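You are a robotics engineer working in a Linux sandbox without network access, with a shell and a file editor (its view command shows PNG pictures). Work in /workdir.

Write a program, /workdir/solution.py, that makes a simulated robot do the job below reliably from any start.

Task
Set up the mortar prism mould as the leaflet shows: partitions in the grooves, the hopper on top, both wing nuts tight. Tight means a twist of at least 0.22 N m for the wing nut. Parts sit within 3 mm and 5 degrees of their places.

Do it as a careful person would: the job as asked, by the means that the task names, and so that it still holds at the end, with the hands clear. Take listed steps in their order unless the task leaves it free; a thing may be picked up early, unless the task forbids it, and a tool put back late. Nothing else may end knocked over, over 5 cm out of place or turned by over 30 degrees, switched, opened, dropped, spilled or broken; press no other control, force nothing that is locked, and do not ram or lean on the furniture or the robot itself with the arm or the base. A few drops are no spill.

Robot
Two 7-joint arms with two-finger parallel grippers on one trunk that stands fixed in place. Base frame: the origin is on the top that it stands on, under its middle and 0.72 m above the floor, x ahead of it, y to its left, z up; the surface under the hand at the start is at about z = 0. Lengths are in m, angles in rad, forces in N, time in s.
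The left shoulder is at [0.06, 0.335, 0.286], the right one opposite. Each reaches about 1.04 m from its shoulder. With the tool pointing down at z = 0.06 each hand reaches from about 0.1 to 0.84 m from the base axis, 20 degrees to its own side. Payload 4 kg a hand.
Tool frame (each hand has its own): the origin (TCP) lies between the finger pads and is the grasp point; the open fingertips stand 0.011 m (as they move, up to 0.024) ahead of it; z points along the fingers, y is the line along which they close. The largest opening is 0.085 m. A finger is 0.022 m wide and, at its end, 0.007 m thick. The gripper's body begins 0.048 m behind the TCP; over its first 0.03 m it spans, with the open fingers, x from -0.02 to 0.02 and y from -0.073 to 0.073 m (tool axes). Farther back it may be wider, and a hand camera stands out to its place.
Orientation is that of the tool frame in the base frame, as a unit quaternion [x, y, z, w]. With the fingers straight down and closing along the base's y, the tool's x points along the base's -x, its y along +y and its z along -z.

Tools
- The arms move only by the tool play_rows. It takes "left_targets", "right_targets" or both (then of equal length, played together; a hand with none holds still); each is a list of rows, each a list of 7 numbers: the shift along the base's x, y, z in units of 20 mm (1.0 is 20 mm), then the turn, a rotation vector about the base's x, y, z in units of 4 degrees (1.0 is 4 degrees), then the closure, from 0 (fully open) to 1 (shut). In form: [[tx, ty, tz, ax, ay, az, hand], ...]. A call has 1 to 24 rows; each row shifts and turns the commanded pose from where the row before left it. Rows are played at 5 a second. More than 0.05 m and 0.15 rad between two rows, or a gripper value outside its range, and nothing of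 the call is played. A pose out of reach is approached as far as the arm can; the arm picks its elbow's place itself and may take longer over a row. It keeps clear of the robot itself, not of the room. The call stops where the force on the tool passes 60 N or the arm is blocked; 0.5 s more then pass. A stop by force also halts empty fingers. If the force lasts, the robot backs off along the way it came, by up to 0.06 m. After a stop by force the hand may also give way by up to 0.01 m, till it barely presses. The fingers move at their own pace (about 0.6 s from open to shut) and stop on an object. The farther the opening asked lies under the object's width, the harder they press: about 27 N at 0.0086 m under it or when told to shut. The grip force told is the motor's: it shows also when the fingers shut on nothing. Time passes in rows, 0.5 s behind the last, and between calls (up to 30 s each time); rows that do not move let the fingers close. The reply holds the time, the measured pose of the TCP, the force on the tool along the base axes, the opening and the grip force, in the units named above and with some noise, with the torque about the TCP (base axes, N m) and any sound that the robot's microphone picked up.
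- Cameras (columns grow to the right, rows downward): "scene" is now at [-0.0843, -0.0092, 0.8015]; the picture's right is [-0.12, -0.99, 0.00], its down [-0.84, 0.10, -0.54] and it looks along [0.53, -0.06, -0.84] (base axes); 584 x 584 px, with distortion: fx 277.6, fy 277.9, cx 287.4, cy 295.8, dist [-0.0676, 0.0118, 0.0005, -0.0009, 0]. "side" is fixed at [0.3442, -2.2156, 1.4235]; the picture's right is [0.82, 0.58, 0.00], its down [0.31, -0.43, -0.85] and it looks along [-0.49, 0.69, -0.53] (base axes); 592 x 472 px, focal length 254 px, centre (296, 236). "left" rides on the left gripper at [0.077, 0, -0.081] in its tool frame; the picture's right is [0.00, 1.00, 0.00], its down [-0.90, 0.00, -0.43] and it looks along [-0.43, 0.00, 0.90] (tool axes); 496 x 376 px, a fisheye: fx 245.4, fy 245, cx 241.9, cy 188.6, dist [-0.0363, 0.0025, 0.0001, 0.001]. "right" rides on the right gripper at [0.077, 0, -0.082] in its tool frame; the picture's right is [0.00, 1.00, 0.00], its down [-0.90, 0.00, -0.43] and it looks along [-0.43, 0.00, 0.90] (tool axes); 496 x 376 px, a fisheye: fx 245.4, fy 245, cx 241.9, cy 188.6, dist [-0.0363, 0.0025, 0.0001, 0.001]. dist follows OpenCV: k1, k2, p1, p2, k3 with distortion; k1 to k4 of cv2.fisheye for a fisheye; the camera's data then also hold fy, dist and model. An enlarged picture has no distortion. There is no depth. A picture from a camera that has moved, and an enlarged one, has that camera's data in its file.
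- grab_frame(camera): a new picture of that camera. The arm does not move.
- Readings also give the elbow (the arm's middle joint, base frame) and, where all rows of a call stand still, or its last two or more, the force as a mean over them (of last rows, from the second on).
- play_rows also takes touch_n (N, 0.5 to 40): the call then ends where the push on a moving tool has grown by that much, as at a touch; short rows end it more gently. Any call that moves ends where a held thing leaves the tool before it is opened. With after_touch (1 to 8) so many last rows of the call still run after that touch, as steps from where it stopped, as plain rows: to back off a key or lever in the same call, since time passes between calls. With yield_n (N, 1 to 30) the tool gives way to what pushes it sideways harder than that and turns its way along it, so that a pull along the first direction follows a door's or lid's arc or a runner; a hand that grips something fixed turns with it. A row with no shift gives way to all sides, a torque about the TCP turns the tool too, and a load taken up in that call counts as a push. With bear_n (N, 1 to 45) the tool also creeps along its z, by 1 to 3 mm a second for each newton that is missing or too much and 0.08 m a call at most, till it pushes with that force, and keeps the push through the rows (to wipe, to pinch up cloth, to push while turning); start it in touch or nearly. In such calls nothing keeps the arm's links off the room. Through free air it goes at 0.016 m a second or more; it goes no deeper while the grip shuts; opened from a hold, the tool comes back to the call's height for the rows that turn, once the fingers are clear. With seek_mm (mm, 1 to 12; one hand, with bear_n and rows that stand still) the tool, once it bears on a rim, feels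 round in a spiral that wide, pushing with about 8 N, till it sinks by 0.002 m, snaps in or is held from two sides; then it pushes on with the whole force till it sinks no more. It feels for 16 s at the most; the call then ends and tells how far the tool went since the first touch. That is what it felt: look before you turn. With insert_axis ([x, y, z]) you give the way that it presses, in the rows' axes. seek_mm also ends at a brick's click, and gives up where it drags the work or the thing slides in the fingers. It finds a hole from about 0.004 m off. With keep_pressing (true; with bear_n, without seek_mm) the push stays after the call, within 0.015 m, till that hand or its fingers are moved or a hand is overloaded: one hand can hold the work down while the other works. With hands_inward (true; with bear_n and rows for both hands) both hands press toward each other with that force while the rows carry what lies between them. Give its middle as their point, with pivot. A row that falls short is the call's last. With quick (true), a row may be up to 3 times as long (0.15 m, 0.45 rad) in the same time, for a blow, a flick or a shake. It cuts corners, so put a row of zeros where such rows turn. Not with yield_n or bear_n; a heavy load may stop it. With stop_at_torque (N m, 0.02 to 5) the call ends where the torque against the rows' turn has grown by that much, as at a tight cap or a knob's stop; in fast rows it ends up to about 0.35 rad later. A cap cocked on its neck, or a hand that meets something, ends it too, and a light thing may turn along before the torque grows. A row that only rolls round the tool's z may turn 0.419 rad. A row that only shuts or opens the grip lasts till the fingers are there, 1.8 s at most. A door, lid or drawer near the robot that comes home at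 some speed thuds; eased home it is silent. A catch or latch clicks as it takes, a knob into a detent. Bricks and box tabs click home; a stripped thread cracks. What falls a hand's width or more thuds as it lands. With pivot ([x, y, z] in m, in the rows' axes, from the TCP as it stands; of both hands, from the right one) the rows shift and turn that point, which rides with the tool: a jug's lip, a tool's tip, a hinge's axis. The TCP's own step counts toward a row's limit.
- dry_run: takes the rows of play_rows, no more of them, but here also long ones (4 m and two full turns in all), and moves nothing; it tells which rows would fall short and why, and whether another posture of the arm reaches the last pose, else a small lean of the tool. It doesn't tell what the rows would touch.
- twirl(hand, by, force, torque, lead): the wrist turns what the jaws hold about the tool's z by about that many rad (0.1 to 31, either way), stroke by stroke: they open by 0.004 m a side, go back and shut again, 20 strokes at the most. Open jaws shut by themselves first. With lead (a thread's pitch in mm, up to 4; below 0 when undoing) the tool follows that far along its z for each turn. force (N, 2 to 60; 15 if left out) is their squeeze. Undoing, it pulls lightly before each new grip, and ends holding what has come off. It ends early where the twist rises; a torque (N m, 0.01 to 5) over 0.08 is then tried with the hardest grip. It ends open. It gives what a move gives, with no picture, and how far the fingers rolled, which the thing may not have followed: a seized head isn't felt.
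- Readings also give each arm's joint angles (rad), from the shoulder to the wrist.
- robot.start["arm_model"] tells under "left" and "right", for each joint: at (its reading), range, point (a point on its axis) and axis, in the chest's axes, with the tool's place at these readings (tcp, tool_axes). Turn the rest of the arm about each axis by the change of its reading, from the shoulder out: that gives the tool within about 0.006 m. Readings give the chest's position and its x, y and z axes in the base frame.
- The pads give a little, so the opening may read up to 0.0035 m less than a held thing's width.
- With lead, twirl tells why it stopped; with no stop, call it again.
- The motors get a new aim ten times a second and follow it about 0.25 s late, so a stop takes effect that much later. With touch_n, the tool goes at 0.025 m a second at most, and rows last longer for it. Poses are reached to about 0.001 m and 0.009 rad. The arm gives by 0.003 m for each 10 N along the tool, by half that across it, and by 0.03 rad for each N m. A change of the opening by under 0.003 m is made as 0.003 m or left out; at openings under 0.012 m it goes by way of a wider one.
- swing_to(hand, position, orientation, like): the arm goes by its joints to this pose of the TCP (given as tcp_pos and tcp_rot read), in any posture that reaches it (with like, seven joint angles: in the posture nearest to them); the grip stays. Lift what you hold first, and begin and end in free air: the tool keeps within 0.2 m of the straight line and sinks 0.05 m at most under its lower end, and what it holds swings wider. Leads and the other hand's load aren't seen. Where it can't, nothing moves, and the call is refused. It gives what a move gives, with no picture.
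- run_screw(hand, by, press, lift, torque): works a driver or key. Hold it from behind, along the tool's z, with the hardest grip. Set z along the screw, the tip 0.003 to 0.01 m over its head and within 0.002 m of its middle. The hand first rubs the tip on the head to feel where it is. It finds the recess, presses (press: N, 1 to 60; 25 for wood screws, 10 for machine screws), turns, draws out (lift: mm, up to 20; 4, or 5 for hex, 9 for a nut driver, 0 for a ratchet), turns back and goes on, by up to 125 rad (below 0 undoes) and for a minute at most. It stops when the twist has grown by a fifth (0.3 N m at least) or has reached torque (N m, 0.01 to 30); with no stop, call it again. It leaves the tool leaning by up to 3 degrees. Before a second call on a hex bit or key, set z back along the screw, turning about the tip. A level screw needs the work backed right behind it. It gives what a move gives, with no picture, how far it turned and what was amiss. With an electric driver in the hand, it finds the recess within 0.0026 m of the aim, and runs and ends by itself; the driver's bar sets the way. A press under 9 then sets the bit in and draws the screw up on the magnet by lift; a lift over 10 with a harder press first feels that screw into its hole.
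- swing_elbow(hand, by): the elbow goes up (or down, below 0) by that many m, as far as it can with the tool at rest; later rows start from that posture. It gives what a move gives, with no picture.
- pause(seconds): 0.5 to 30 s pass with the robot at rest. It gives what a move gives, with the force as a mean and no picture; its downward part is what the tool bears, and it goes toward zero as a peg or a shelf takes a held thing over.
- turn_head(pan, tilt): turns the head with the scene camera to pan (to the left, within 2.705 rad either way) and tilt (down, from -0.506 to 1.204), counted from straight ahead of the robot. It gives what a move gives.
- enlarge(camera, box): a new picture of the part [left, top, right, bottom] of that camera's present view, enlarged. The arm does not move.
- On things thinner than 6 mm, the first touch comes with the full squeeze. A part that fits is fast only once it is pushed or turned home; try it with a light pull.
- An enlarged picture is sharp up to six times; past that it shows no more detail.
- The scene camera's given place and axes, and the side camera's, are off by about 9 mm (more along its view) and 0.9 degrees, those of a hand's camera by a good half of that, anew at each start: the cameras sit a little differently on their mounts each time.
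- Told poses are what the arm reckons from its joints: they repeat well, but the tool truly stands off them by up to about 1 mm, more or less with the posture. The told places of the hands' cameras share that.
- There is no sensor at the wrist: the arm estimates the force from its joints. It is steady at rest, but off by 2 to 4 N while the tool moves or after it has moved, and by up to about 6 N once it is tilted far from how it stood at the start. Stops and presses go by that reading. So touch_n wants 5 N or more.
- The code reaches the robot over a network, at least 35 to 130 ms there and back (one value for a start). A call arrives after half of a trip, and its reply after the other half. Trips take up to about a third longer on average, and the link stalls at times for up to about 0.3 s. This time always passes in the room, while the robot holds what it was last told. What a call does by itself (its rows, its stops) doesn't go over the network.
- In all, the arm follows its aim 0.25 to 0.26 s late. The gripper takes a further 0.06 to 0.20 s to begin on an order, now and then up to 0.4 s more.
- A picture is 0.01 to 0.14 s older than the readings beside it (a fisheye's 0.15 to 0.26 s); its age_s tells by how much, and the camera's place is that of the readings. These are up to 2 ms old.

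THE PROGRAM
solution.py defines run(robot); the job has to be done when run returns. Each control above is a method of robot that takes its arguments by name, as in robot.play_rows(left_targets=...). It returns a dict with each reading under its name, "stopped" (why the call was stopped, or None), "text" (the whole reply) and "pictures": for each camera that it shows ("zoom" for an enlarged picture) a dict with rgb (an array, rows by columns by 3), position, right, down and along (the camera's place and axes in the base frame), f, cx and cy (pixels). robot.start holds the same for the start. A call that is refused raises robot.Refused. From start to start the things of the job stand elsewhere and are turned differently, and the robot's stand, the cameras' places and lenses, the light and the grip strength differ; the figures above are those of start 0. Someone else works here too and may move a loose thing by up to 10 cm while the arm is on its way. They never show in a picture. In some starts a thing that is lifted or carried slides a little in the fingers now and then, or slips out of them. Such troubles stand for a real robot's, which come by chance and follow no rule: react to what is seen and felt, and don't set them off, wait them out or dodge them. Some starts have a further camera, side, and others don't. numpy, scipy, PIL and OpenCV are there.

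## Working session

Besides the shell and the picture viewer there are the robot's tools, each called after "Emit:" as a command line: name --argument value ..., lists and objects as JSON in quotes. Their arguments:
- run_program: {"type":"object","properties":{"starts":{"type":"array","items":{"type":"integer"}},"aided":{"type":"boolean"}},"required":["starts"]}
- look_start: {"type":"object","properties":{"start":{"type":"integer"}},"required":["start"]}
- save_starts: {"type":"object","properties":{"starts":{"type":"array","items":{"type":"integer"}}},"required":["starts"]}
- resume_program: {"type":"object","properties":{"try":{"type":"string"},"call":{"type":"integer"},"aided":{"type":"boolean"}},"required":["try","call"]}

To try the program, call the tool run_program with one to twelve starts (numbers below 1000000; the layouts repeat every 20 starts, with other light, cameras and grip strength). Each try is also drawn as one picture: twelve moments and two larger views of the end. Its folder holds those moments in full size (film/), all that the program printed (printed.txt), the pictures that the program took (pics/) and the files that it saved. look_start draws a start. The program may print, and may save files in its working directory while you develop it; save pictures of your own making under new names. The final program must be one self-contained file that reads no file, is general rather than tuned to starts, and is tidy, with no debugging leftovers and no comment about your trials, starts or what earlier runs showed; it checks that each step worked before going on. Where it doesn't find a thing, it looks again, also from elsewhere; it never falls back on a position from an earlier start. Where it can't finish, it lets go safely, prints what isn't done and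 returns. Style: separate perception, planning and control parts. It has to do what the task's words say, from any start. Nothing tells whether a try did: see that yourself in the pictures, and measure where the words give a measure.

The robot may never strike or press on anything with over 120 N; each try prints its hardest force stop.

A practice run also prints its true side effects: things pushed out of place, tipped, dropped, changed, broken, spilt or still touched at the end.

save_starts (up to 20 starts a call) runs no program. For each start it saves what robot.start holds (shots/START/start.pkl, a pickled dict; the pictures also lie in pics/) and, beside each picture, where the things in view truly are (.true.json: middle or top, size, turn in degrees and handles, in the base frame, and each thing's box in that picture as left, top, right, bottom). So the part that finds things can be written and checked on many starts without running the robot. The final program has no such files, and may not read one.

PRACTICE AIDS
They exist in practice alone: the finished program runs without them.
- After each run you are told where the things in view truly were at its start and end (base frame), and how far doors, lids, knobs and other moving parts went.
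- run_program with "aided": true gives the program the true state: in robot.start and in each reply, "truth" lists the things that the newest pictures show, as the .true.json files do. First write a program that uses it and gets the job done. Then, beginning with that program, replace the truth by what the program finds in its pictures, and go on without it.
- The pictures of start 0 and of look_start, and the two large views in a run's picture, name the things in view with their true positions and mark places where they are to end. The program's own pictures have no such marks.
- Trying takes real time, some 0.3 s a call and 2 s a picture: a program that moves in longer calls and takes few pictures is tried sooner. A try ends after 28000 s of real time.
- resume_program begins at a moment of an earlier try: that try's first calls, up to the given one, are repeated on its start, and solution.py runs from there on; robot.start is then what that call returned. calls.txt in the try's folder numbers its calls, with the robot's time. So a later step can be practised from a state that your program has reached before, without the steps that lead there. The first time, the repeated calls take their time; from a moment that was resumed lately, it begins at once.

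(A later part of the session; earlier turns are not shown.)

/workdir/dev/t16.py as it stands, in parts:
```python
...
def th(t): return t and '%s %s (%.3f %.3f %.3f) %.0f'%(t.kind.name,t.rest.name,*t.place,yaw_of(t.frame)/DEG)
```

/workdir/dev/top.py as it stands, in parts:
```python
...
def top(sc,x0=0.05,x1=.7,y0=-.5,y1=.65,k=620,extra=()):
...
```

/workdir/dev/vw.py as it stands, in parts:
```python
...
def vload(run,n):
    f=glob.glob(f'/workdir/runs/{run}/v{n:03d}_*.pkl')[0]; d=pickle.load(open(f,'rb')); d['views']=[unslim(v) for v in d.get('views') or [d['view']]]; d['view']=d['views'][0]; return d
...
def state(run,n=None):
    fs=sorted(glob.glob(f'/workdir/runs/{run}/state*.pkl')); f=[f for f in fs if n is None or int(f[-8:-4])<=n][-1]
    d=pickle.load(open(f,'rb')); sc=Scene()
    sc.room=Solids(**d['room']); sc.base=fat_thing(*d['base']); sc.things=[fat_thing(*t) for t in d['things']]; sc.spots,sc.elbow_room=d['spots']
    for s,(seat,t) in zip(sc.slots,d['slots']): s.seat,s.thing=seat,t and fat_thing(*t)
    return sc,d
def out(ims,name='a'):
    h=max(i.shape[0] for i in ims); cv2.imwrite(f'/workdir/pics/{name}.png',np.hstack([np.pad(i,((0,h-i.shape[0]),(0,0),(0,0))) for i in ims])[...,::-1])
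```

```bash
cd /workdir/dev; cat top.py vw.py; ls ../runs/061_start131 | tr '\n' ' ' | cut -c1-1500; cat src/h_parts.py
```

```text
from t7 import *
def top(sc,x0=0.05,x1=.7,y0=-.5,y1=.65,k=620,extra=()):
    im=np.full((int((x1-x0)*k),int((y1-y0)*k),3),255,np.uint8)
    def px(p): return np.stack([(y1-p[...,1])*k,(x1-p[...,0])*k],-1)
    def put(sol,col):
        for c in sol.corners(): cv2.fillConvexPoly(im,cv2.convexHull((np.clip(px(c),-3000,3000)*8).astype(np.int32)),col,shift=3)
    put(sc.room,(200,200,200)); put(sc.base.solids,(255,170,170))
    cols={END_PLATE:(0,0,200),PARTITION:(0,150,200),HOPPER:(0,170,0),SLEEVE:(0,0,0),NUT:(220,170,0)}
    for t in sc.assembled()[1:]+sc.things: put(t.solids,cols[t.kind])
    for y in(-.335,.335): put(cylinder(.06,y,.05,0,1),(90,90,90))
    for sp in extra:
        for c,r in zip(px(sp.centres),sp.radii): cv2.circle(im,tuple(c.astype(int)),max(int(r*k),1),(255,0,255),1)
    return im
from dv import *
import sys
def vload(run,n):
    f=glob.glob(f'/workdir/runs/{run}/v{n:03d}_*.pkl')[0]; d=pickle.load(open(f,'rb')); d['views']=[unslim(v) for v in d.get('views') or [d['view']]]; d['view']=d['views'][0]; return d
def fat_thing(a,b,*c): k=(BASE,*PARTS)[a]; return Thing(k,k.rests[b],*c) if b>=0 else askew(k,*c[:2])
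def kind_of(name): return [k for k in PARTS if k.name==name][0]
def state(run,n=None):
    fs=sorted(glob.glob(f'/workdir/runs/{run}/state*.pkl')); f=[f for f in fs if n is None or int(f[-8:-4])<=n][-1]
    d=pickle.load(open(f,'rb')); sc=Scene()
    sc.room=Solids(**d['room']); sc.base=fat_thing(*d['base']); sc.things=[fat_thing(*t) for t in d['things']]; sc.spots,sc.elbow_room=d['spots']
    for s,(seat,t) in zip(sc.slots,d['slots']): s.seat,s.thing=seat,t and fat_thing(*t)
    return sc,d
def out(ims,name='a'):
    h=max(i.shape[0] for i in ims); cv2.imwrite(f'/workdir/pics/{name}.png',np.hstack([np.pad(i,((0,h-i.shape[0]),(0,0),(0,0))) for i in ims])[...,::-1])
calls.txt film film.png go0290.pkl go0975.pkl log.txt pics printed.txt solution.py state0068.pkl state0125.pkl state0213.pkl state0249.pkl state0276.pkl state0344.pkl state0433.pkl state0509.pkl state0579.pkl state0656.pkl state0738.pkl state0763.pkl state0827.pkl state0899.pkl state0966.pkl survey020.pkl survey063.pkl survey082.pkl survey101.pkl survey118.pkl survey135.pkl survey153.pkl survey174.pkl survey191.pkl survey209.pkl trails.pkl v020_seated0.pkl v020_seated1.pkl v021_see.pkl v022_held.pkl v023_held.pkl v024_held.pkl v025_held.pkl v026_held.pkl v027_held.pkl v028_held.pkl v029_held.pkl v030_seated0.pkl v031_see.pkl v032_see.pkl v033_see.pkl v034_see.pkl v035_held.pkl v036_held.pkl v038_see.pkl v039_see.pkl v040_held.pkl v041_held.pkl v042_seated1.pkl v043_see.pkl v045_held.pkl v047_see.pkl v063_seated2.pkl v063_seated3.pkl v063_seated4.pkl v063_seated5.pkl v064_see.pkl v065_see.pkl v066_see.pkl v082_seated2.pkl v082_seated3.pkl v082_seated4.pkl v082_seated5.pkl v083_see.pkl v084_see.pkl v085_see.pkl v101_seated2.pkl v101_seated3.pkl v101_seated4.pkl v101_seated5.pkl v102_see.pkl v118_seated2.pkl v118_seated3.pkl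 v118_seated4.pkl v118_seated5.pkl v119_see.pkl v135_seated2.pkl v135_seated3.pkl v135_seated4.pkl v135_seated5.pkl v136_see.pkl v137_see.pkl v153_seated2.pkl v153_seated3.pkl v153_seated4.pkl v153_seated5.pkl v154_see.pkl v156_held.pkl v158_see.pkl v174_seated2.pkl v174_seated3.pkl v174_seated4.pkl v174_seated5.pkl v175_see.pkl v191_seated2.pkl v191_seated3.


def colour_share(views, colour, points):
    """For a two-dimensional array of points, the share of the views that show a colour there."""
    votes = np.zeros((*points.shape[:2], 2))
    for view in views:
        layers = np.dstack([getattr(view.colours, colour) & view.clear, view.clear]).astype(np.float32)
        steepness = (view.eye[2] - points[..., 2]) / np.linalg.norm(points - view.eye, axis=2)
        votes += steepness[..., None] ** 4 * sample(layers, view.project(points))
    return (votes[..., 0] / (votes[..., 1] + 0.02)).astype(np.float32)


class ColourSlice:
    """A slice through the room at some height over the ground, with each cell's share of a colour.

    The views agree only where a surface of that colour truly lies at that height.
    """

    STEP = 0.002

    def __init__(self, views, colour, height, base, solids):
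        xs, ys = np.arange(-0.05, 0.8, self.STEP), np.arange(-0.8, 0.8, self.STEP)
        self.cells = np.stack(np.broadcast_arrays(xs[:, None], ys[None], height), axis=2)
        self.cells[..., 2] += ground_at(base, self.cells)
        self.share, self.base, self.solids = colour_share(views, colour, self.cells), base, solids

    def vacant(self, point):
        return within_reach(point) and self.solids.gaps(point[None] - 0.006 * Z).min() > 3 * MM

    def bars(self, length, width, least=0.35):
        """Level frames of the bars of about that size, with x along them, the clearest first."""
        size = int(np.hypot(*self.share.shape))
        middle = np.array(self.share.shape[::-1]) / 2
        along, across = round(length / self.STEP) | 1, round(width / self.STEP) | 1
        flank, end = across // 2 + 4, along // 2 + 6
        peaks = []
        for angle in np.arange(0, 180, 3.0):
            M = cv2.getRotationMatrix2D(tuple(middle), angle, 1.0)
            M[:, 2] += size / 2 - middle
            turned = cv2.warpAffine(self.share, M, (size, size))
            strip, cap = cv2.blur(turned, (3, along)), cv2.blur(turned, (across, 5))
            score = (cv2.blur(turned, (across, along))
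                     - 0.5 * (np.roll(strip, flank, axis=1) + np.roll(strip, -flank, axis=1))
                     - 0.1 * (np.roll(cap, end, axis=0) + np.roll(cap, -end, axis=0)))
            back = cv2.invertAffineTransform(M)
            for row, column in np.argwhere((score > least) & (score >= cv2.dilate(score, disc(3)))):
                y, x = back @ (column, row, 1) * self.STEP + self.cells[0, 0, [1, 0]]
                peaks.append((score[row, column], x, y, np.arctan2(back[0, 1], back[1, 1])))
        frames, taken = [], Solids()
        spine = np.linspace(-0.45, 0.45, 31)[:, None] * length * X
        for _, x, y, yaw in sorted(peaks, reverse=True):
            frame = flat_pose(x, y, self.cells[0, 0, 2] + ground_at(self.base, (x, y, 0)), yaw)
            if self.vacant(frame[:3, 3]) and taken.gaps(apply(frame, spine)).min(initial=1) > 4 * MM:
                frames.append(frame)
                taken += box(-length / 2, length / 2, -width / 2, width / 2, -1, 1).at(frame)
        return frames


def nearest_views(views, place, count=4):
    """The views that show a place from nearest."""
    showing = [view for view in views if view.sees(place[None])[0]]
    return sorted(showing, key=lambda view: np.linalg.norm(view.eye - place))[:count]


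def top_match(views, plate):
    """How well a plate's top face fills a patch of steel, with none round it: 1 at best."""
    hx, hy, hz = np.abs(plate.rest.shape.points).max(axis=0)
    xs, ys = np.linspace(4 * MM - hx, hx - 4 * MM, 40), np.linspace(2.5 * MM - hy, hy - 2.5 * MM, 20)
    lines = [lattice(xs, [b * (hy + out)], [hz]) for out in (-2 * MM, 2.5 * MM) for b in (-1, 1)]
    lines += [lattice([-hx - out, hx + out], ys, [hz]) for out in (-3 * MM, 4 * MM)]
    shares = colour_share(views, "steel", apply(plate.frame, lines))
    return float(shares.mean(axis=1) @ (0.25, 0.25, -0.25, -0.25, 0.5, -0.5))


def plate_guesses(frame, lying, ground):
    """Every way in which a plate could make a bar at that frame."""
    return [Thing(kind, rest, flat_pose(*frame[:2, 3], ground + rest.height, yaw_of(frame) + yaw), 0, ground)
            for kind in (PARTITION, END_PLATE) for rest in kind.rests if rest.name == lying
            for yaw in np.arange(0, rest.period - 1, np.pi)]


def find_level_plates(views, base, fixed):
    groups, plates = [], []
    for lying, height, width in (("upright", PLATE_HEIGHT + 2.5 * MM, 0.009), ("flat", 0.012, 0.037)):
        bars = ColourSlice(views, "steel", height, base, fixed).bars(0.166, width)
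        groups += [plate_guesses(frame, lying, ground_at(base, frame[:3, 3])) for frame in bars]
    for rivals in groups:
        others = fixed + union(other[0].solids for other in groups if other is not rivals)
        near = nearest_views(views, rivals[0].place)
        fits = [rival.fitted(near, 0.006, others) for rival in rivals]
        for fit in fits:
            fit.score = (fit.score + top_match(near, fit)) / 2
        plates.append(max(fits, key=lambda fit: fit.score))
    return plates


def best_fit(views, rivals, reach, others):
    """Fit the likelier of the silhouette matches to the edges, and keep the best by both measures."""
    rivals = sorted(rivals, key=lambda rival: -rival.score)
    rivals = [rival for rival in rivals[:5] if rival.score > rivals[0].score - 0.12]
    fits = [rival.fitted(views, reach, others) for rival in rivals]
    for fit, rival in zip(fits, rivals):
        fit.score = (2 * fit.score + rival.score) / 3
    return max(fits, key=lambda fit: fit.score, default=None)


def find_coloured(views, kind, base, others, ground=None):
    """The hoppers, sleeves or nuts that at least two views agree on; on the bench or base plate, or at a given height."""
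    sightings = [poses for view in views for poses in find_by_colour(view, kind, ground, base) if poses[0].score > 0.5]
    sightings = [poses for poses in sightings if others.gaps(poses[0].place[None] + 0.01 * Z).min() > 3 * MM]
    sightings.sort(key=lambda poses: -poses[0].score)
    size, found = np.abs(kind.shape.points[:, :2]).max(), []
    while sightings and len(found) < kind.count + 3:
        first = sightings[0][0]
        agreeing = [poses for poses in sightings if distance(poses[0].frame, first.frame) < 0.4 * size + 0.007]
        sightings = [poses for poses in sightings if distance(poses[0].frame, first.frame) > size + 0.007]
        if len(agreeing) > 1:
            rivals = [thing for poses in agreeing[:2] for thing in poses[:3]]
            found.append(best_fit(nearest_views(views, first.place), rivals, 0.003 + 0.03 * size, others))
    return found


def apart(things):
    """The things without those that are poorer sightings of another."""
    return [thing for thing in things
            if not any(other.score > thing.score and distance(other.frame, thing.frame) < 0.018 for other in things)]


def find_parts(views, base, fixed, wanted, mishaps):
    """The loose parts. Of look-alikes, those near the base plate are taken to be its own."""

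    def likeliest(found):
        def merit(thing):
            return thing.score - max(distance(thing.frame, base.frame) - 0.5, 0)

        found = sorted((thing for thing in found if merit(thing) > 0.48), key=merit, reverse=True)
        return [thing for kind in PARTS for thing in [t for t in found if t.kind is kind][:wanted[kind] + 1]]

    plates = wanted[END_PLATE] + wanted[PARTITION]
    things = likeliest(find_plates(views, base, fixed, plates, mishaps)) if plates else []
    for kind in (HOPPER, SLEEVE, NUT):
        others = fixed + union(thing.solids for thing in things)
        found = find_coloured(views, kind, base, others) if wanted[kind] else []
        if kind is HOPPER and wanted[kind] and mishaps and all(thing.score < SURE for thing in found):
            found += filter(None, [find_fallen_hopper(views, others)])
        if kind in SMALL_PARTS and mishaps and sum(thing.score > SURE for thing in found) < wanted[kind]:
            found = apart(found + [thing for ground in LEDGES for thing in find_coloured(views, kind, base, others, ground)
                                   if on_ledge(views, thing, base, others)])
        things += likeliest(found)[:wanted[kind]]
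    return things


def recognise_plate(view, thing, others):
    """A plate as a close view shows it. It may be of the other kind, lean, or have been pushed along."""
    def best_of(rivals):
        fits = [rival.fitted([view], 0.01, others).fitted([view], 0.003, others) for rival in rivals]
        return max(fits, key=lambda fit: fit.score + 0.03 * (fit.kind is thing.kind) - 0.08 * (fit.rest.name == "askew"))

    def in_any_way(plate):
        turns = (PARTITION, np.eye(4)), (END_PLATE, np.eye(4)), (END_PLATE, HALF_TURN)
        found = best_of([plate] + plate_guesses(plate.frame, plate.rest.name, plate.ground))
        if found.score < CERTAIN or found.rest.name == "askew":
            found = best_of([found] + [askew(kind, found.pose @ S @ turn(X, lean * DEG)) for kind, S in turns for lean in (0, -15, 15)])
        return found

    found = in_any_way(thing)
    if found.score < CERTAIN:
        pushed = best_of(Thing(thing.kind, thing.rest, thing.frame @ shift(along * MM), 0, thing.ground) for along in range(-60, 61, 12))
        found = max(found, in_any_way(pushed), key=lambda fit: fit.score - distance(fit.frame, thing.frame))
    return found


def recognise(view, thing, others):
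    """A thing as a close view shows it, or None if it is not about where it was."""
    kind, frame = thing.kind, thing.frame
    if kind in THICKNESS:
        found = recognise_plate(view, thing, others)
    elif kind is HOPPER:
        found = thing.fitted([view], 0.01, others).fitted([view], 0.003, others)
    else:
        near = [poses for poses in find_by_colour(view, kind, thing.ground) if distance(poses[0].frame, frame) < 0.03]
        rivals = min(near, key=lambda poses: distance(poses[0].frame, frame), default=[])
        fits = filter(None, [best_fit([view], rivals, 0.002, others), thing.fitted([view], 0.004, others)])
        found = max((fit.fitted([view], 0.001, others) for fit in fits), key=lambda fit: fit.score)
    return found if found.score > 0.5 else None


def fit_held(views, kind, guess, tool, others, jolted=False):
    """The fit of a part in the jaws, where it may have slid down or swung between the pads.

    A partition is seen edge on, which tells little of its swing; unless jolted, it is taken to be as it was grasped.
    """
    across = tool[:3, 1]
    level = unit(np.cross(across, Z))
    pads = pose(guess[:3, 3], np.c_[level, across, np.cross(level, across)])
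    in_pads = inverse(pads) @ guess
    shape = Group([(kind.shape, in_pads)])
    swings = jolted or kind is not PARTITION
    sideways = 3 * MM if jolted or kind in (END_PLATE, HOPPER) else MM
    sigma = [sideways, MM, 4 * MM, 0.012, 0.1 if swings else 0.002, 0.05 if kind is NUT else 0.012]
    starts = [lifted(pads, -sunk * MM) for sunk in (0, 4, 8, 12)]
    if kind is NUT and tilt_of(guess) < 0.2:
        starts += [start @ turn(Z, yaw * DEG) for start in starts for yaw in (-22, 22)]
        sigma[5] = 0.3
    fits = [fit_shape(views, shape, start, sigma, 0.002, others, prior=pads) for start in starts]
    if jolted or swings and max(fit.support for fit in fits) < 0.75:
        starts = [lifted(pads, -sunk * MM) @ turn(Y, angle * DEG) for angle in (-5, 5, -10, 10, -15, 15) for sunk in (-4, 0, 5)]
        fits += [fit_shape(views, shape, start, sigma, 0.003, others, prior=pads) for start in starts]
    best = max(fits, key=lambda fit: fit.support * min(fit.count / (0.7 * fits[0].count + 1), 1) - 4 * distance(fit.pose, pads))
    best = fit_shape(views, shape, best.pose, sigma, 0.0015, others, prior=pads)
    best.pose = best.pose @ in_pads
    return best


def fit_offered(view, kind, guess, others):
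    """The fit of a plate that the other hand holds out by its edges; it may have slid or rolled there."""
    sigma = [5 * MM, 4 * MM, 3 * MM, 0.15, 0.03, 0.06]
    starts = [lifted(guess, -sunk * MM) @ turn(X, roll * DEG) for sunk in (0, 5) for roll in (0, -15, 15, -30, 30)]
    fits = [fit_shape([view], kind.shape, start, sigma, 0.004, others, prior=guess) for start in starts]
    return max(fits, key=lambda fit: fit.support - 0.2 * angle_between(fit.pose, guess))


def fit_mould(views, scene, guess, kind):
    """The frame of the base plate, by what shows of that which guides a kind of part: the grooves, or the pins and studs."""
    sigma = [MM, MM, 0.5 * MM, 0.002, 0.002, 0.005]
    shape = scene.mould() if kind is PARTITION else BASE.shape
    screens = union(thing.solids for thing in scene.assembled()[1:] if kind is not PARTITION)
    fit = fit_shape(views, shape, guess, sigma, 0.002, screens.at(guess @ inverse(scene.base.frame)))
    return fit.pose if fit.support > 0.4 else guess


def misfit(kind, part, seat):
    """How far a part is from its seat: in place, and in turn. A nut may be anywhere along its thread."""
    if kind is NUT:
        seat = lifted(seat, np.clip(part[2, 3] - seat[2, 3], -NUT_TRAVEL, 0))
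    if kind in SMALL_PARTS:
        return distance(part, seat), min(tilt_of(part), np.pi - tilt_of(part))
    return distance(part, seat), min(angle_between(part @ S, seat) for S in symmetries(kind, flips=True))


def find_seated(views, scene, frame, slot, guesses):
    """The part that sits right in a slot, or None; and its pose for these views' arm, whose `frame` of the base plate is given."""
    kind = slot.kind
    frame = fit_mould([view.hiding(kind.shape.solids.at(guesses[0])) for view in views], scene, frame, kind)
    back, others = scene.base.frame @ inverse(frame), scene.mould().solids.at(frame)
    sigma = [1.5 * MM, 1.5 * MM, MM, 0.01, 0.01, 0.2 if kind is NUT else 0.01]
    fit = max((fit_shape(views, kind.shape, guess, sigma, 0.003, others) for guess in guesses), key=lambda fit: fit.support)
    thing = standing(kind, back @ fit.pose)
    off, turned = misfit(kind, thing.pose, scene.seat(slot))
    say('  seated?', kind.name, round(fit.support, 2), fit.count)
    return thing if fit.support > 0.65 and off < 3.5 * MM and turned < 3 * DEG else None, fit.pose
```

```bash
cd /workdir/dev; cat src/i_askew.py src/g_find.py
```

```text
# ======================================================================
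# Perception: parts that have fallen and lie askew
# ======================================================================

SURE, CERTAIN, FALL_REACH = 0.7, 0.83, 0.22


class ColourField:
    """For one view, how far points show outside the patches of a colour (below 0: inside)."""

    def __init__(self, view, colour):
        mask = getattr(view.colours, colour)
        outside, inside = (ndimage.distance_transform_edt(~(m & view.clear)) for m in (mask, ~mask))
        self.view, self.layers = view, np.dstack([outside - inside, view.clear]).astype(np.float32)

    def at(self, poses, points):
        """For each pose and each point that it carries: that distance in m, and whether the point shows."""
        placed = points @ poses[:, :3, :3].transpose(0, 2, 1) + poses[:, None, :3, 3]
        pixels, shows = np.moveaxis(sample(self.layers, self.view.project(placed)), 2, 0)
        return pixels * np.linalg.norm(poses[:, None, :3, 3] - self.view.eye, axis=2) / self.view.f[0], shows


def plate_match(fields, kind, poses, blur):
    """How well a plate at each pose explains the patches of steel: 1 at best.

    Only the faces that mirror the ceiling look like steel; the others take the colour of what they stand on.
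    """
    half, normals = np.abs(kind.shape.points).max(axis=0), np.array([Y, Z, -Y, -Z])
    corners = normals + np.roll(normals, -1, axis=0)
    points = half * np.concatenate([corners[:, None] + np.linspace(-0.9, 0.9, 6)[:, None] * X,
                                    normals[:, None] + np.array([-1, 1, -0.8, -0.3, 0.3, 0.8])[:, None] * X], axis=1)
    faces = normals @ poses[:, :3, :3].transpose(0, 2, 1)
    gain, total = 0, 0
    for field in fields:
        sight = unit(field.view.eye - poses[:, None, :3, 3])
        facing = (faces * sight).sum(axis=2)
        bright = (facing > 0.1) & (2 * facing * faces[..., 2] - sight[..., 2] > 0.1)
        off, shows = (a.reshape(len(poses), 4, -1) for a in field.at(poses, points.reshape(-1, 3)))
        weights = np.repeat(np.dstack([bright ^ np.roll(bright, -1, axis=1), 3 * bright, bright]), (6, 2, 4), axis=2) * shows
        off[..., 8:] = np.maximum(off[..., 8:], 0)
        gain += (weights * (np.exp(-0.5 * (off / blur) ** 2) - 0.5 * (off > 2 * blur))).sum(axis=(1, 2))
        total += weights.sum(axis=(1, 2))
    return gain / np.maximum(total, 8 * len(fields))


def hopper_match(fields, kind, poses, blur):
    """The share of a hopper at each pose that shows within the patches of its colour."""
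    votes = [field.at(poses, kind.spheres.centres[::6]) for field in fields]
    gain = sum(shows * np.exp(-0.5 * (np.maximum(off, 0) / blur) ** 2) for off, shows in votes)
    return gain.mean(axis=1) / np.maximum(sum(shows for _, shows in votes).mean(axis=1), 0.4 * len(fields))


def climb(match, start, spread):
    """The pose near `start` that matches best, and its match. `spread` is for the shifts in the base's axes and the turns in its own."""
    random, middle, spread = np.random.default_rng(0), np.zeros(6), np.diag(spread)
    for blur in np.geomspace(6 * MM, 1.5 * MM, 8):
        steps = middle + random.standard_normal((160, 6)) @ spread
        poses = np.tile(start, (len(steps), 1, 1))
        poses[:, :3, 3] += steps[:, :3]
        poses[:, :3, :3] = start[:3, :3] @ Rotation.from_rotvec(steps[:, 3:]).as_matrix()
        scores = match(poses, blur)
        best = steps[np.argsort(-scores)[:20]]
        middle = best.mean(axis=0)
        spread = np.linalg.cholesky(np.cov(best.T) + 0.15 * spread.T @ spread).T
    return scores.max(), poses[scores.argmax()]


def askew(kind, part, score=0.0):
    """The thing for a part at any pose."""
    frame = flat_pose(*part[:3, 3], yaw_of(part))
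    rest = Rest("askew", kind.shape, inverse(frame) @ part, part[2, 3], 2 * np.pi, (4 * MM, 0.12, 0.04))
    return Thing(kind, rest, frame, score)


def fit_askew(views, kind, starts, spread, others):
    """The part that shows near one of the starts, in whatever way it lies."""
    fields = [ColourField(view, kind.colour or "steel") for view in views]

    def match(poses, blur):
        placed = kind.spheres.centres[::9] @ poses[:, :3, :3].transpose(0, 2, 1) + poses[:, None, :3, 3]
        sunk = np.minimum(near.gaps(placed.reshape(-1, 3)).min(axis=0).reshape(len(poses), -1), 0).mean(axis=1)
        return (hopper_match if kind is HOPPER else plate_match)(fields, kind, poses, blur) + sunk / (2 * MM)

    near = BENCH + others.only(others.gaps(starts[0][None, :3, 3])[:, 0] < 0.15)
    peaks = sorted((climb(match, start, spread) for start in starts), key=lambda peak: -peak[0])
    fits = [askew(kind, part @ S).fitted(views, 0.005, others) for score, part in peaks[:4] if score > peaks[0][0] - 0.15
            for S in (np.eye(4), turn(Z, np.pi))[:1 + (kind is END_PLATE)]]
    fits = [askew(kind, fit.pose, (fit.score + match(fit.pose[None], 2 * MM)[0]) / 2) for fit in fits]
    return max(fits, key=lambda fit: fit.score)


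def unexplained(views, points, solids):
    """The share of the lines of sight through the points that meet none of the solids on their way to the bench."""
    eyes = [view.eye for view in views]
    return np.mean([~solids.hide(eye + (points - eye) * eye[2] / (eye[2] - points[:, 2:]), eye) for eye in eyes])


def find_fallen_plates(views, base, fixed, sure, mishaps):
    """Plates in any attitude, other than the sure ones, near the places of the mishaps."""
    found, spine = [], np.linspace(-0.07, 0.07, 8)[:, None] * X
    for height in (0.012, 0.03, 0.05, 0.08):
        others = fixed + union(plate.solids for plate in sure + [plate for plate in found if plate.score > SURE])
        pale = above_base(others, base).grown(5 * MM)
        for frame in ColourSlice(views, "steel", height, base, others).bars(0.166, 0.028, 0.3):
            near = nearest_views(views, frame[:3, 3], 6)
            if (np.linalg.norm((mishaps - frame[:3, 3])[:, :2], axis=1).min() < FALL_REACH
                    and unexplained(near, apply(frame, spine), pale) > 0.2):
                starts = [lifted(frame, -0.006) @ turn(X, roll) for roll in np.arange(8) * np.pi / 8]
                found += [fit_askew(near, kind, starts, [0.012, 0.012, 0.012, 0.15, 0.12, 0.1], others) for kind in THICKNESS]
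    return found


def overlap(thing, solids):
    """The share of a thing that lies within the solids."""
    return (solids.gaps(apply(thing.pose, thing.kind.spheres.centres)).min(axis=0) < 0).mean()


def above_base(solids, base):
    return solids.only(solids.gaps(base.place[None] + BASE_TOP / 2 * Z)[:, 0] > 0)


def find_plates(views, base, fixed, count, mishaps):
    """The plates that stand or lie level and, where there are too few of them after a mishap, those that lie askew."""
    level = find_level_plates(views, base, fixed)
    sure = [plate for plate in level if plate.score > SURE]
    fallen = find_fallen_plates(views, base, fixed, sure, np.array(mishaps)) if mishaps and len(sure) < count else []
    plates = []
    for plate in sorted(level + fallen, key=lambda plate: -plate.score - 0.05 * (plate in level)):
        others = above_base(fixed, base) + union(other.solids for other in plates)
        middles = apply(plate.pose, plate.kind.spheres.centres)
        if overlap(plate, others) < 0.2 and (plate in level or borne(plate, others) and unexplained(
                nearest_views(views, plate.place, 6), middles, others.grown(3 * MM)) > 0.15):
            plates.append(plate)
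    return [askew(plate.kind, plate.pose, plate.score) if propped(plate) else plate for plate in plates]


def propped(plate):
    """Whether a plate that was fitted as lying flat rests on something other than the ground."""
    return plate.rest.name == "flat" and (plate.place[2] > plate.ground + plate.rest.height + 3 * MM or tilt_of(plate.frame) > 0.08)


def find_fallen_hopper(views, others):
    """The hopper in any attitude and at any height, or None."""
    sightings = [(poses[0], view.eye) for view in views for poses in find_by_colour(view, HOPPER)]
    sightings = sorted(sightings, key=lambda sighting: -sighting[0].score)[:3]
    starts = [moved(thing.frame, (eye - thing.place) * height / eye[2]) for thing, eye in sightings for height in (0.01, 0.05, 0.09)]
    if starts:
        return fit_askew(nearest_views(views, starts[0][:3, 3], 6), HOPPER, starts, [0.02, 0.02, 0.02, 0.25, 0.2, 0.15], others)
    return None


def on_ledge(views, thing, base, solids):
    """Whether something bears a small part at the height of its underside: one of the solids, or low clutter on the bench."""
    foot = np.array([*thing.place[:2], thing.ground])
    if thing.ground > BASE_TOP:
        return solids.gaps(foot[None]).min() < 5 * MM
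    ring = [turn(Z, angle)[:3, 0] * 0.03 + foot for angle in np.arange(24) * np.pi / 12]
    return not ground_at(base, foot) and colour_share(views, "bench", np.array([ring])).mean() < 0.3


def borne(thing, others):
    """Whether something can bear the thing: the bench, low clutter or one of the other solids."""
    return thing.points[:, 2].min() < 0.02 or others.gaps(thing.points).min() < 4 * MM


# ======================================================================
# Perception: finding the parts and the room
# ======================================================================


class Thing:
    """A part as it was seen. `frame` is the level frame of its rest, `ground` the height that it lies on."""

    def __init__(self, kind, rest, frame, score=0.0, ground=0.0):
        self.kind, self.rest, self.frame, self.score, self.ground = kind, rest, frame, score, ground

    @property
    def pose(self):
        return self.frame @ self.rest.lay

    @property
    def place(self):
        return self.frame[:3, 3]

    @property
    def solids(self):
        return self.rest.shape.solids.at(self.frame)

    @property
    def points(self):
        return apply(self.frame, self.rest.shape.points)

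    def fitted(self, views, reach, others=None, mount=None):
        """The thing with its pose fitted to the views; its score is the share of edges seen."""
        rest, size = self.rest, np.abs(self.rest.shape.points).max()
        prior = flat_pose(*self.place[:2], self.ground + rest.height, yaw_of(self.frame))
        sigma = [2 * reach, 2 * reach, *rest.play, 2 * reach / size if rest.period else 1e-4]
        fit = fit_shape(views, rest.shape, self.frame, sigma, reach, others, mount, prior)
        sunk = self.ground - apply(fit.pose, rest.shape.points)[:, 2].min()
        if sunk > MM:
            sigma[2] = 0.2 * MM
            fit = fit_shape(views, rest.shape, lifted(fit.pose, sunk), sigma, min(reach, 0.004), others)
        return Thing(self.kind, rest, fit.pose, fit.support * min(fit.count / 30, 1), self.ground)


def match_blob(view, kind, blob, ground=0.0):
    """The poses of a part whose silhouettes suit a mask, the best first; the score is the overlap."""
    rows, columns = np.nonzero(blob)
    centre = np.array([columns.mean(), rows.mean()])
    zoom = 30 / (np.hypot(columns - centre[0], rows - centre[1]).max() + 1)
    size, middle = (96, 96), np.array([48.0, 48.0])
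    smooth = cv2.GaussianBlur(blob.astype(np.float32), (0, 0), 0.4 / min(zoom, 1))
    seen = cv2.warpAffine(smooth, np.c_[zoom * np.eye(2), middle - zoom * centre], size) > 0.5

    def trial(rest, corners, spot, yaw):
        pieces = (view.project(apply(flat_pose(*spot, yaw), corners)) - centre) * zoom + middle
        moments = cv2.moments(silhouette(pieces, size))
        off = middle - np.array([moments["m10"], moments["m01"]]) / max(moments["m00"], 1)
        drawn = silhouette(pieces + off, size) > 0
        return (drawn & seen).sum() / max((drawn | seen).sum(), 1), yaw, off

    matches = []
    for rest in kind.rests:
        corners = rest.shape.solids.corners()
        height = ground + rest.height
        spot = view.locate(centre, height + corners[..., 2].mean())
        spot[2] = height
        coarse = [trial(rest, corners, spot, yaw) for yaw in np.arange(0, rest.period + 1e-6, 15 * DEG)[:24]]
        coarse.sort(key=lambda t: -t[0])
        rivals = [t for t in coarse if abs(wrap(t[1] - coarse[0][1], rest.period or 1)) > 0.6]
        for _, rough, off in coarse[:1] + rivals[:1]:
            near = view.locate(view.project(spot) + off / zoom, height)
            steps = np.linspace(-8, 8, 7) * DEG if rest.period else [0]
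            overlap, yaw, off = max((trial(rest, corners, near, rough + s) for s in steps), key=lambda t: t[0])
            near = view.locate(view.project(near) + off / zoom, height)
            matches.append(Thing(kind, rest, flat_pose(*near, yaw), overlap, ground))
    return sorted(matches, key=lambda thing: -thing.score)


def ground_at(base, points):
    """The height of what lies under the points: the base plate or the bench."""
    return BASE_TOP * (np.abs(apply(inverse(base.frame), points)[..., :2]) < BASE_HALF).all(axis=-1)


def find_by_colour(view, kind, ground=0.0, base=None):
    """For each patch of the part's colour and about its size, the poses that suit it."""
    rest = kind.rests[0]
    mask = (getattr(view.colours, kind.colour) & view.clear).astype(np.uint8)
    pixel = view.eye[2] / view.f[0]
    grain = disc(int(np.clip(2 * MM / pixel, 1, 8)))
    mask = cv2.morphologyEx(mask, cv2.MORPH_CLOSE, grain)
    if kind is not HOPPER:
        mask = ndimage.binary_fill_holes(mask).astype(np.uint8)
    if kind is SLEEVE:
        mask = cv2.morphologyEx(mask, cv2.MORPH_OPEN, grain, iterations=2)
    count, labels, stats, centres = cv2.connectedComponentsWithStats(mask)
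    found = []
    for i in np.flatnonzero(stats[1:, cv2.CC_STAT_AREA] >= 12) + 1:
        spot = view.locate(centres[i], rest.height + (ground or 0))
        pixels = view.project(apply(pose(spot), rest.shape.solids.corners()))
        expected = cv2.contourArea(cv2.convexHull(np.clip(pixels, -4000, 4000).reshape(-1, 2).astype(np.float32)))
        if 0.2 < stats[i, cv2.CC_STAT_AREA] / max(expected, 1) < 1.8 and within_reach(spot):
            found.append(match_blob(view, kind, labels == i, ground_at(base, spot) if ground is None else ground))
    return found


def within_reach(point):
    return point[0] > 0.03 and np.hypot(point[0] - 0.06, abs(point[1]) - 0.335) < 0.75


class BenchMap:
    """The bench from above: where any view shows its bare top, and where something pale stands."""

    STEP = 0.003

    def __init__(self, views):
        xs, ys = np.arange(-0.05, 1.0, self.STEP), np.arange(-0.9, 0.9, self.STEP)
        self.cells = np.stack(np.broadcast_arrays(xs[:, None], ys[None], 0.0), axis=2)
        bench, pale, seen = np.zeros((3, len(xs), len(ys)))
        for view in views:
            layers = np.dstack([view.colours.bench, view.colours.pale, view.clear]) & view.clear[..., None]
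            pixels = view.project(self.cells)
            steep = np.linalg.norm(self.cells - view.eye, axis=2) < 2.5 * view.eye[2]
            votes = (sample(layers.astype(np.float32), pixels) > 0.6) & steep[..., None]
            bench, pale, seen = bench + votes[..., 0], pale + votes[..., 1], seen + votes[..., 2]
        self.seen = seen > 0
        self.bare = self.patches((bench > 0) & (bench >= pale), 2, 0.01)
        self.plain = bench > 0.7 * seen
        self.pale, self.paleness = (pale > 0) & ~self.bare, pale / np.maximum(seen, 1)

    def patches(self, mask, radius, area):
        """The mask without its thin parts and its patches under that area."""
        mask = cv2.morphologyEx(mask.astype(np.uint8), cv2.MORPH_OPEN, disc(radius))
        count, labels, stats, _ = cv2.connectedComponentsWithStats(mask)
        return (stats[:, cv2.CC_STAT_AREA] * self.STEP ** 2 > area)[labels] & (mask > 0)

    def boundary(self, region, beyond, bearings):
        """The straight line along which `region` best gives way to `beyond`, facing one of the bearings.

        Returns a level frame on that line, with x across it, and the ends of the stretch along its y.
        """
        rim = region & ~ndimage.binary_erosion(region, border_value=1)
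        rim = self.cells[rim & (cv2.dilate(beyond.astype(np.uint8), disc(3)) > 0)][:, :2]
        bulk = self.cells[::4, ::4][region[::4, ::4]][:, :2]
        ticks, best = np.arange(-1.5, 1.5, self.STEP), (0, 0, 0)
        for bearing in bearings:
            normal = np.array([np.cos(bearing), np.sin(bearing)])
            on_line = ndimage.gaussian_filter1d(np.histogram(rim @ normal, ticks)[0].astype(float), 1.5)
            past = len(bulk) - np.roll(np.cumsum(np.histogram(bulk @ normal, ticks)[0]), -4)
            score = on_line - 0.05 * past
            best = max(best, (score.max(), bearing, ticks[score.argmax()] + self.STEP))
        frame = turn(Z, best[1]) @ shift(best[2])
        along = rim[np.abs(rim @ frame[:2, 0] - best[2]) < 0.012] @ frame[:2, 1]
        return (frame, along.min(), along.max()) if best[0] > 4 else (frame, 0.0, 0.0)

    def pale_share(self, frame, near, far, start, end):
        """How pale the views show a rectangle of that frame."""
        x, y, _ = np.moveaxis(apply(inverse(frame), self.cells), 2, 0)
        strip = self.seen & (x > near) & (x < far) & (y > start) & (y < end)
        return self.paleness[strip].mean() if strip.sum() > 500 else 0.0

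    def walls(self):
        """Walls stand where the bare top ends along a straight line, with something pale beyond."""
        walls = Solids()
        for side, paleness in ((-90, 0.8), (0, 0.6), (90, 0.8)):
            frame, start, end = self.boundary(self.bare, self.seen & ~self.bare, np.arange(side - 15, side + 15, 0.25) * DEG)
            if end - start > 0.2 and self.pale_share(frame, 0.03, 0.15, start, end) > paleness:
                walls += box(0, 1, -2, 2, -0.1, 2).at(frame)
        return walls

    def leaflets(self, walls):
        """Leaflets are large pale patches within the walls. They lean back from their feet."""
        inside = np.ones(self.pale.shape, bool)
        for frame, half in zip(walls.poses, walls.halves):
            inside &= apply(inverse(frame), self.cells)[..., 0] < -half[0] - 0.02
        labels, count = ndimage.label(self.patches(self.pale & inside, 1, 0.012))
        leaflets = Solids()
        for sheet in (labels == i + 1 for i in range(count)):
            frame, start, end = self.boundary(sheet, self.bare, np.arange(150, 210, 0.5) * DEG)
            if frame[0, 3] > 0.2 and end - start > 0.08 and self.pale_share(frame, -0.22, -0.005, start, end) > 0.6:
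                sides = start - 0.005, end + 0.005
                leaflets += (box(-0.03, 0, *sides, 0, 0.3).at(frame @ turn(Y, -LEAFLET_LEAN))
                             + box(-0.2, -0.1, *sides, 0, 0.28).at(frame))
        return leaflets

    def room(self):
        walls = self.walls()
        return walls + self.leaflets(walls)

    def elbow_room(self, known):
        """For a coarse grid of places, how far the bare top reaches round each, but for the known solids."""
        away = known.gaps(self.cells.reshape(-1, 3)).min(axis=0, initial=1).reshape(self.plain.shape)
        free = self.patches(self.plain | (away < 0.012) | self.bare & (away < 0.04), 1, 0.01)
        room = ndimage.distance_transform_edt(free, self.STEP)
        return self.cells[::7, ::7].reshape(-1, 3), room[::7, ::7].ravel()
```

```bash
cd /workdir/dev; export OMP_NUM_THREADS=1; python3 - <<'E'
from t16 import *
from top import top
ims=[]
for run,n in (('061_start131',64),('061_start131',66),('061_start134',42),('061_start134',48)):
    d=vload(run,n); v=d['view']; ims.append(cv2.resize(v.rgb,(420,420)))
sc,_=state('061_start131',344); sc2,_=state('061_start134',228)
a=np.hstack(ims); b=np.hstack([top(sc,y1=.75),top(sc2,y1=.75)])
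w=max(a.shape[1],b.shape[1]); out([np.vstack([np.pad(i,((0,0),(0,w-i.shape[1]),(0,0))) for i in (a,b)])])
print([th(t) for t in sc.things]); print([th(t) for t in sc2.things])
E
```

```text
['partition upright (0.537 0.380 0.020) -135', 'partition flat (0.321 0.570 0.005) -178', 'partition upright (0.485 0.445 0.019) -121', 'hopper upright (0.257 -0.172 -0.003) 166', 'sleeve upright (0.477 0.189 0.013) -0', 'sleeve upright (0.189 0.204 0.013) -0', 'wing nut lying (0.474 0.073 0.009) -175', 'wing nut lying (0.463 0.139 0.009) -31']
['partition upright (0.339 0.332 0.024) -0', 'partition upright (0.336 0.287 0.025) 0', 'partition upright (0.444 0.499 0.019) -167', 'partition askew (0.145 0.365 0.019) -99', 'hopper upright (0.318 -0.324 -0.002) 170', 'sleeve upright (0.566 0.383 0.013) -0', 'sleeve upright (0.489 -0.011 0.013) 0', 'wing nut lying (0.467 0.087 0.009) -163', 'wing nut lying (0.504 0.288 0.008) 168', 'partition askew (0.167 0.352 0.021) -99']
```

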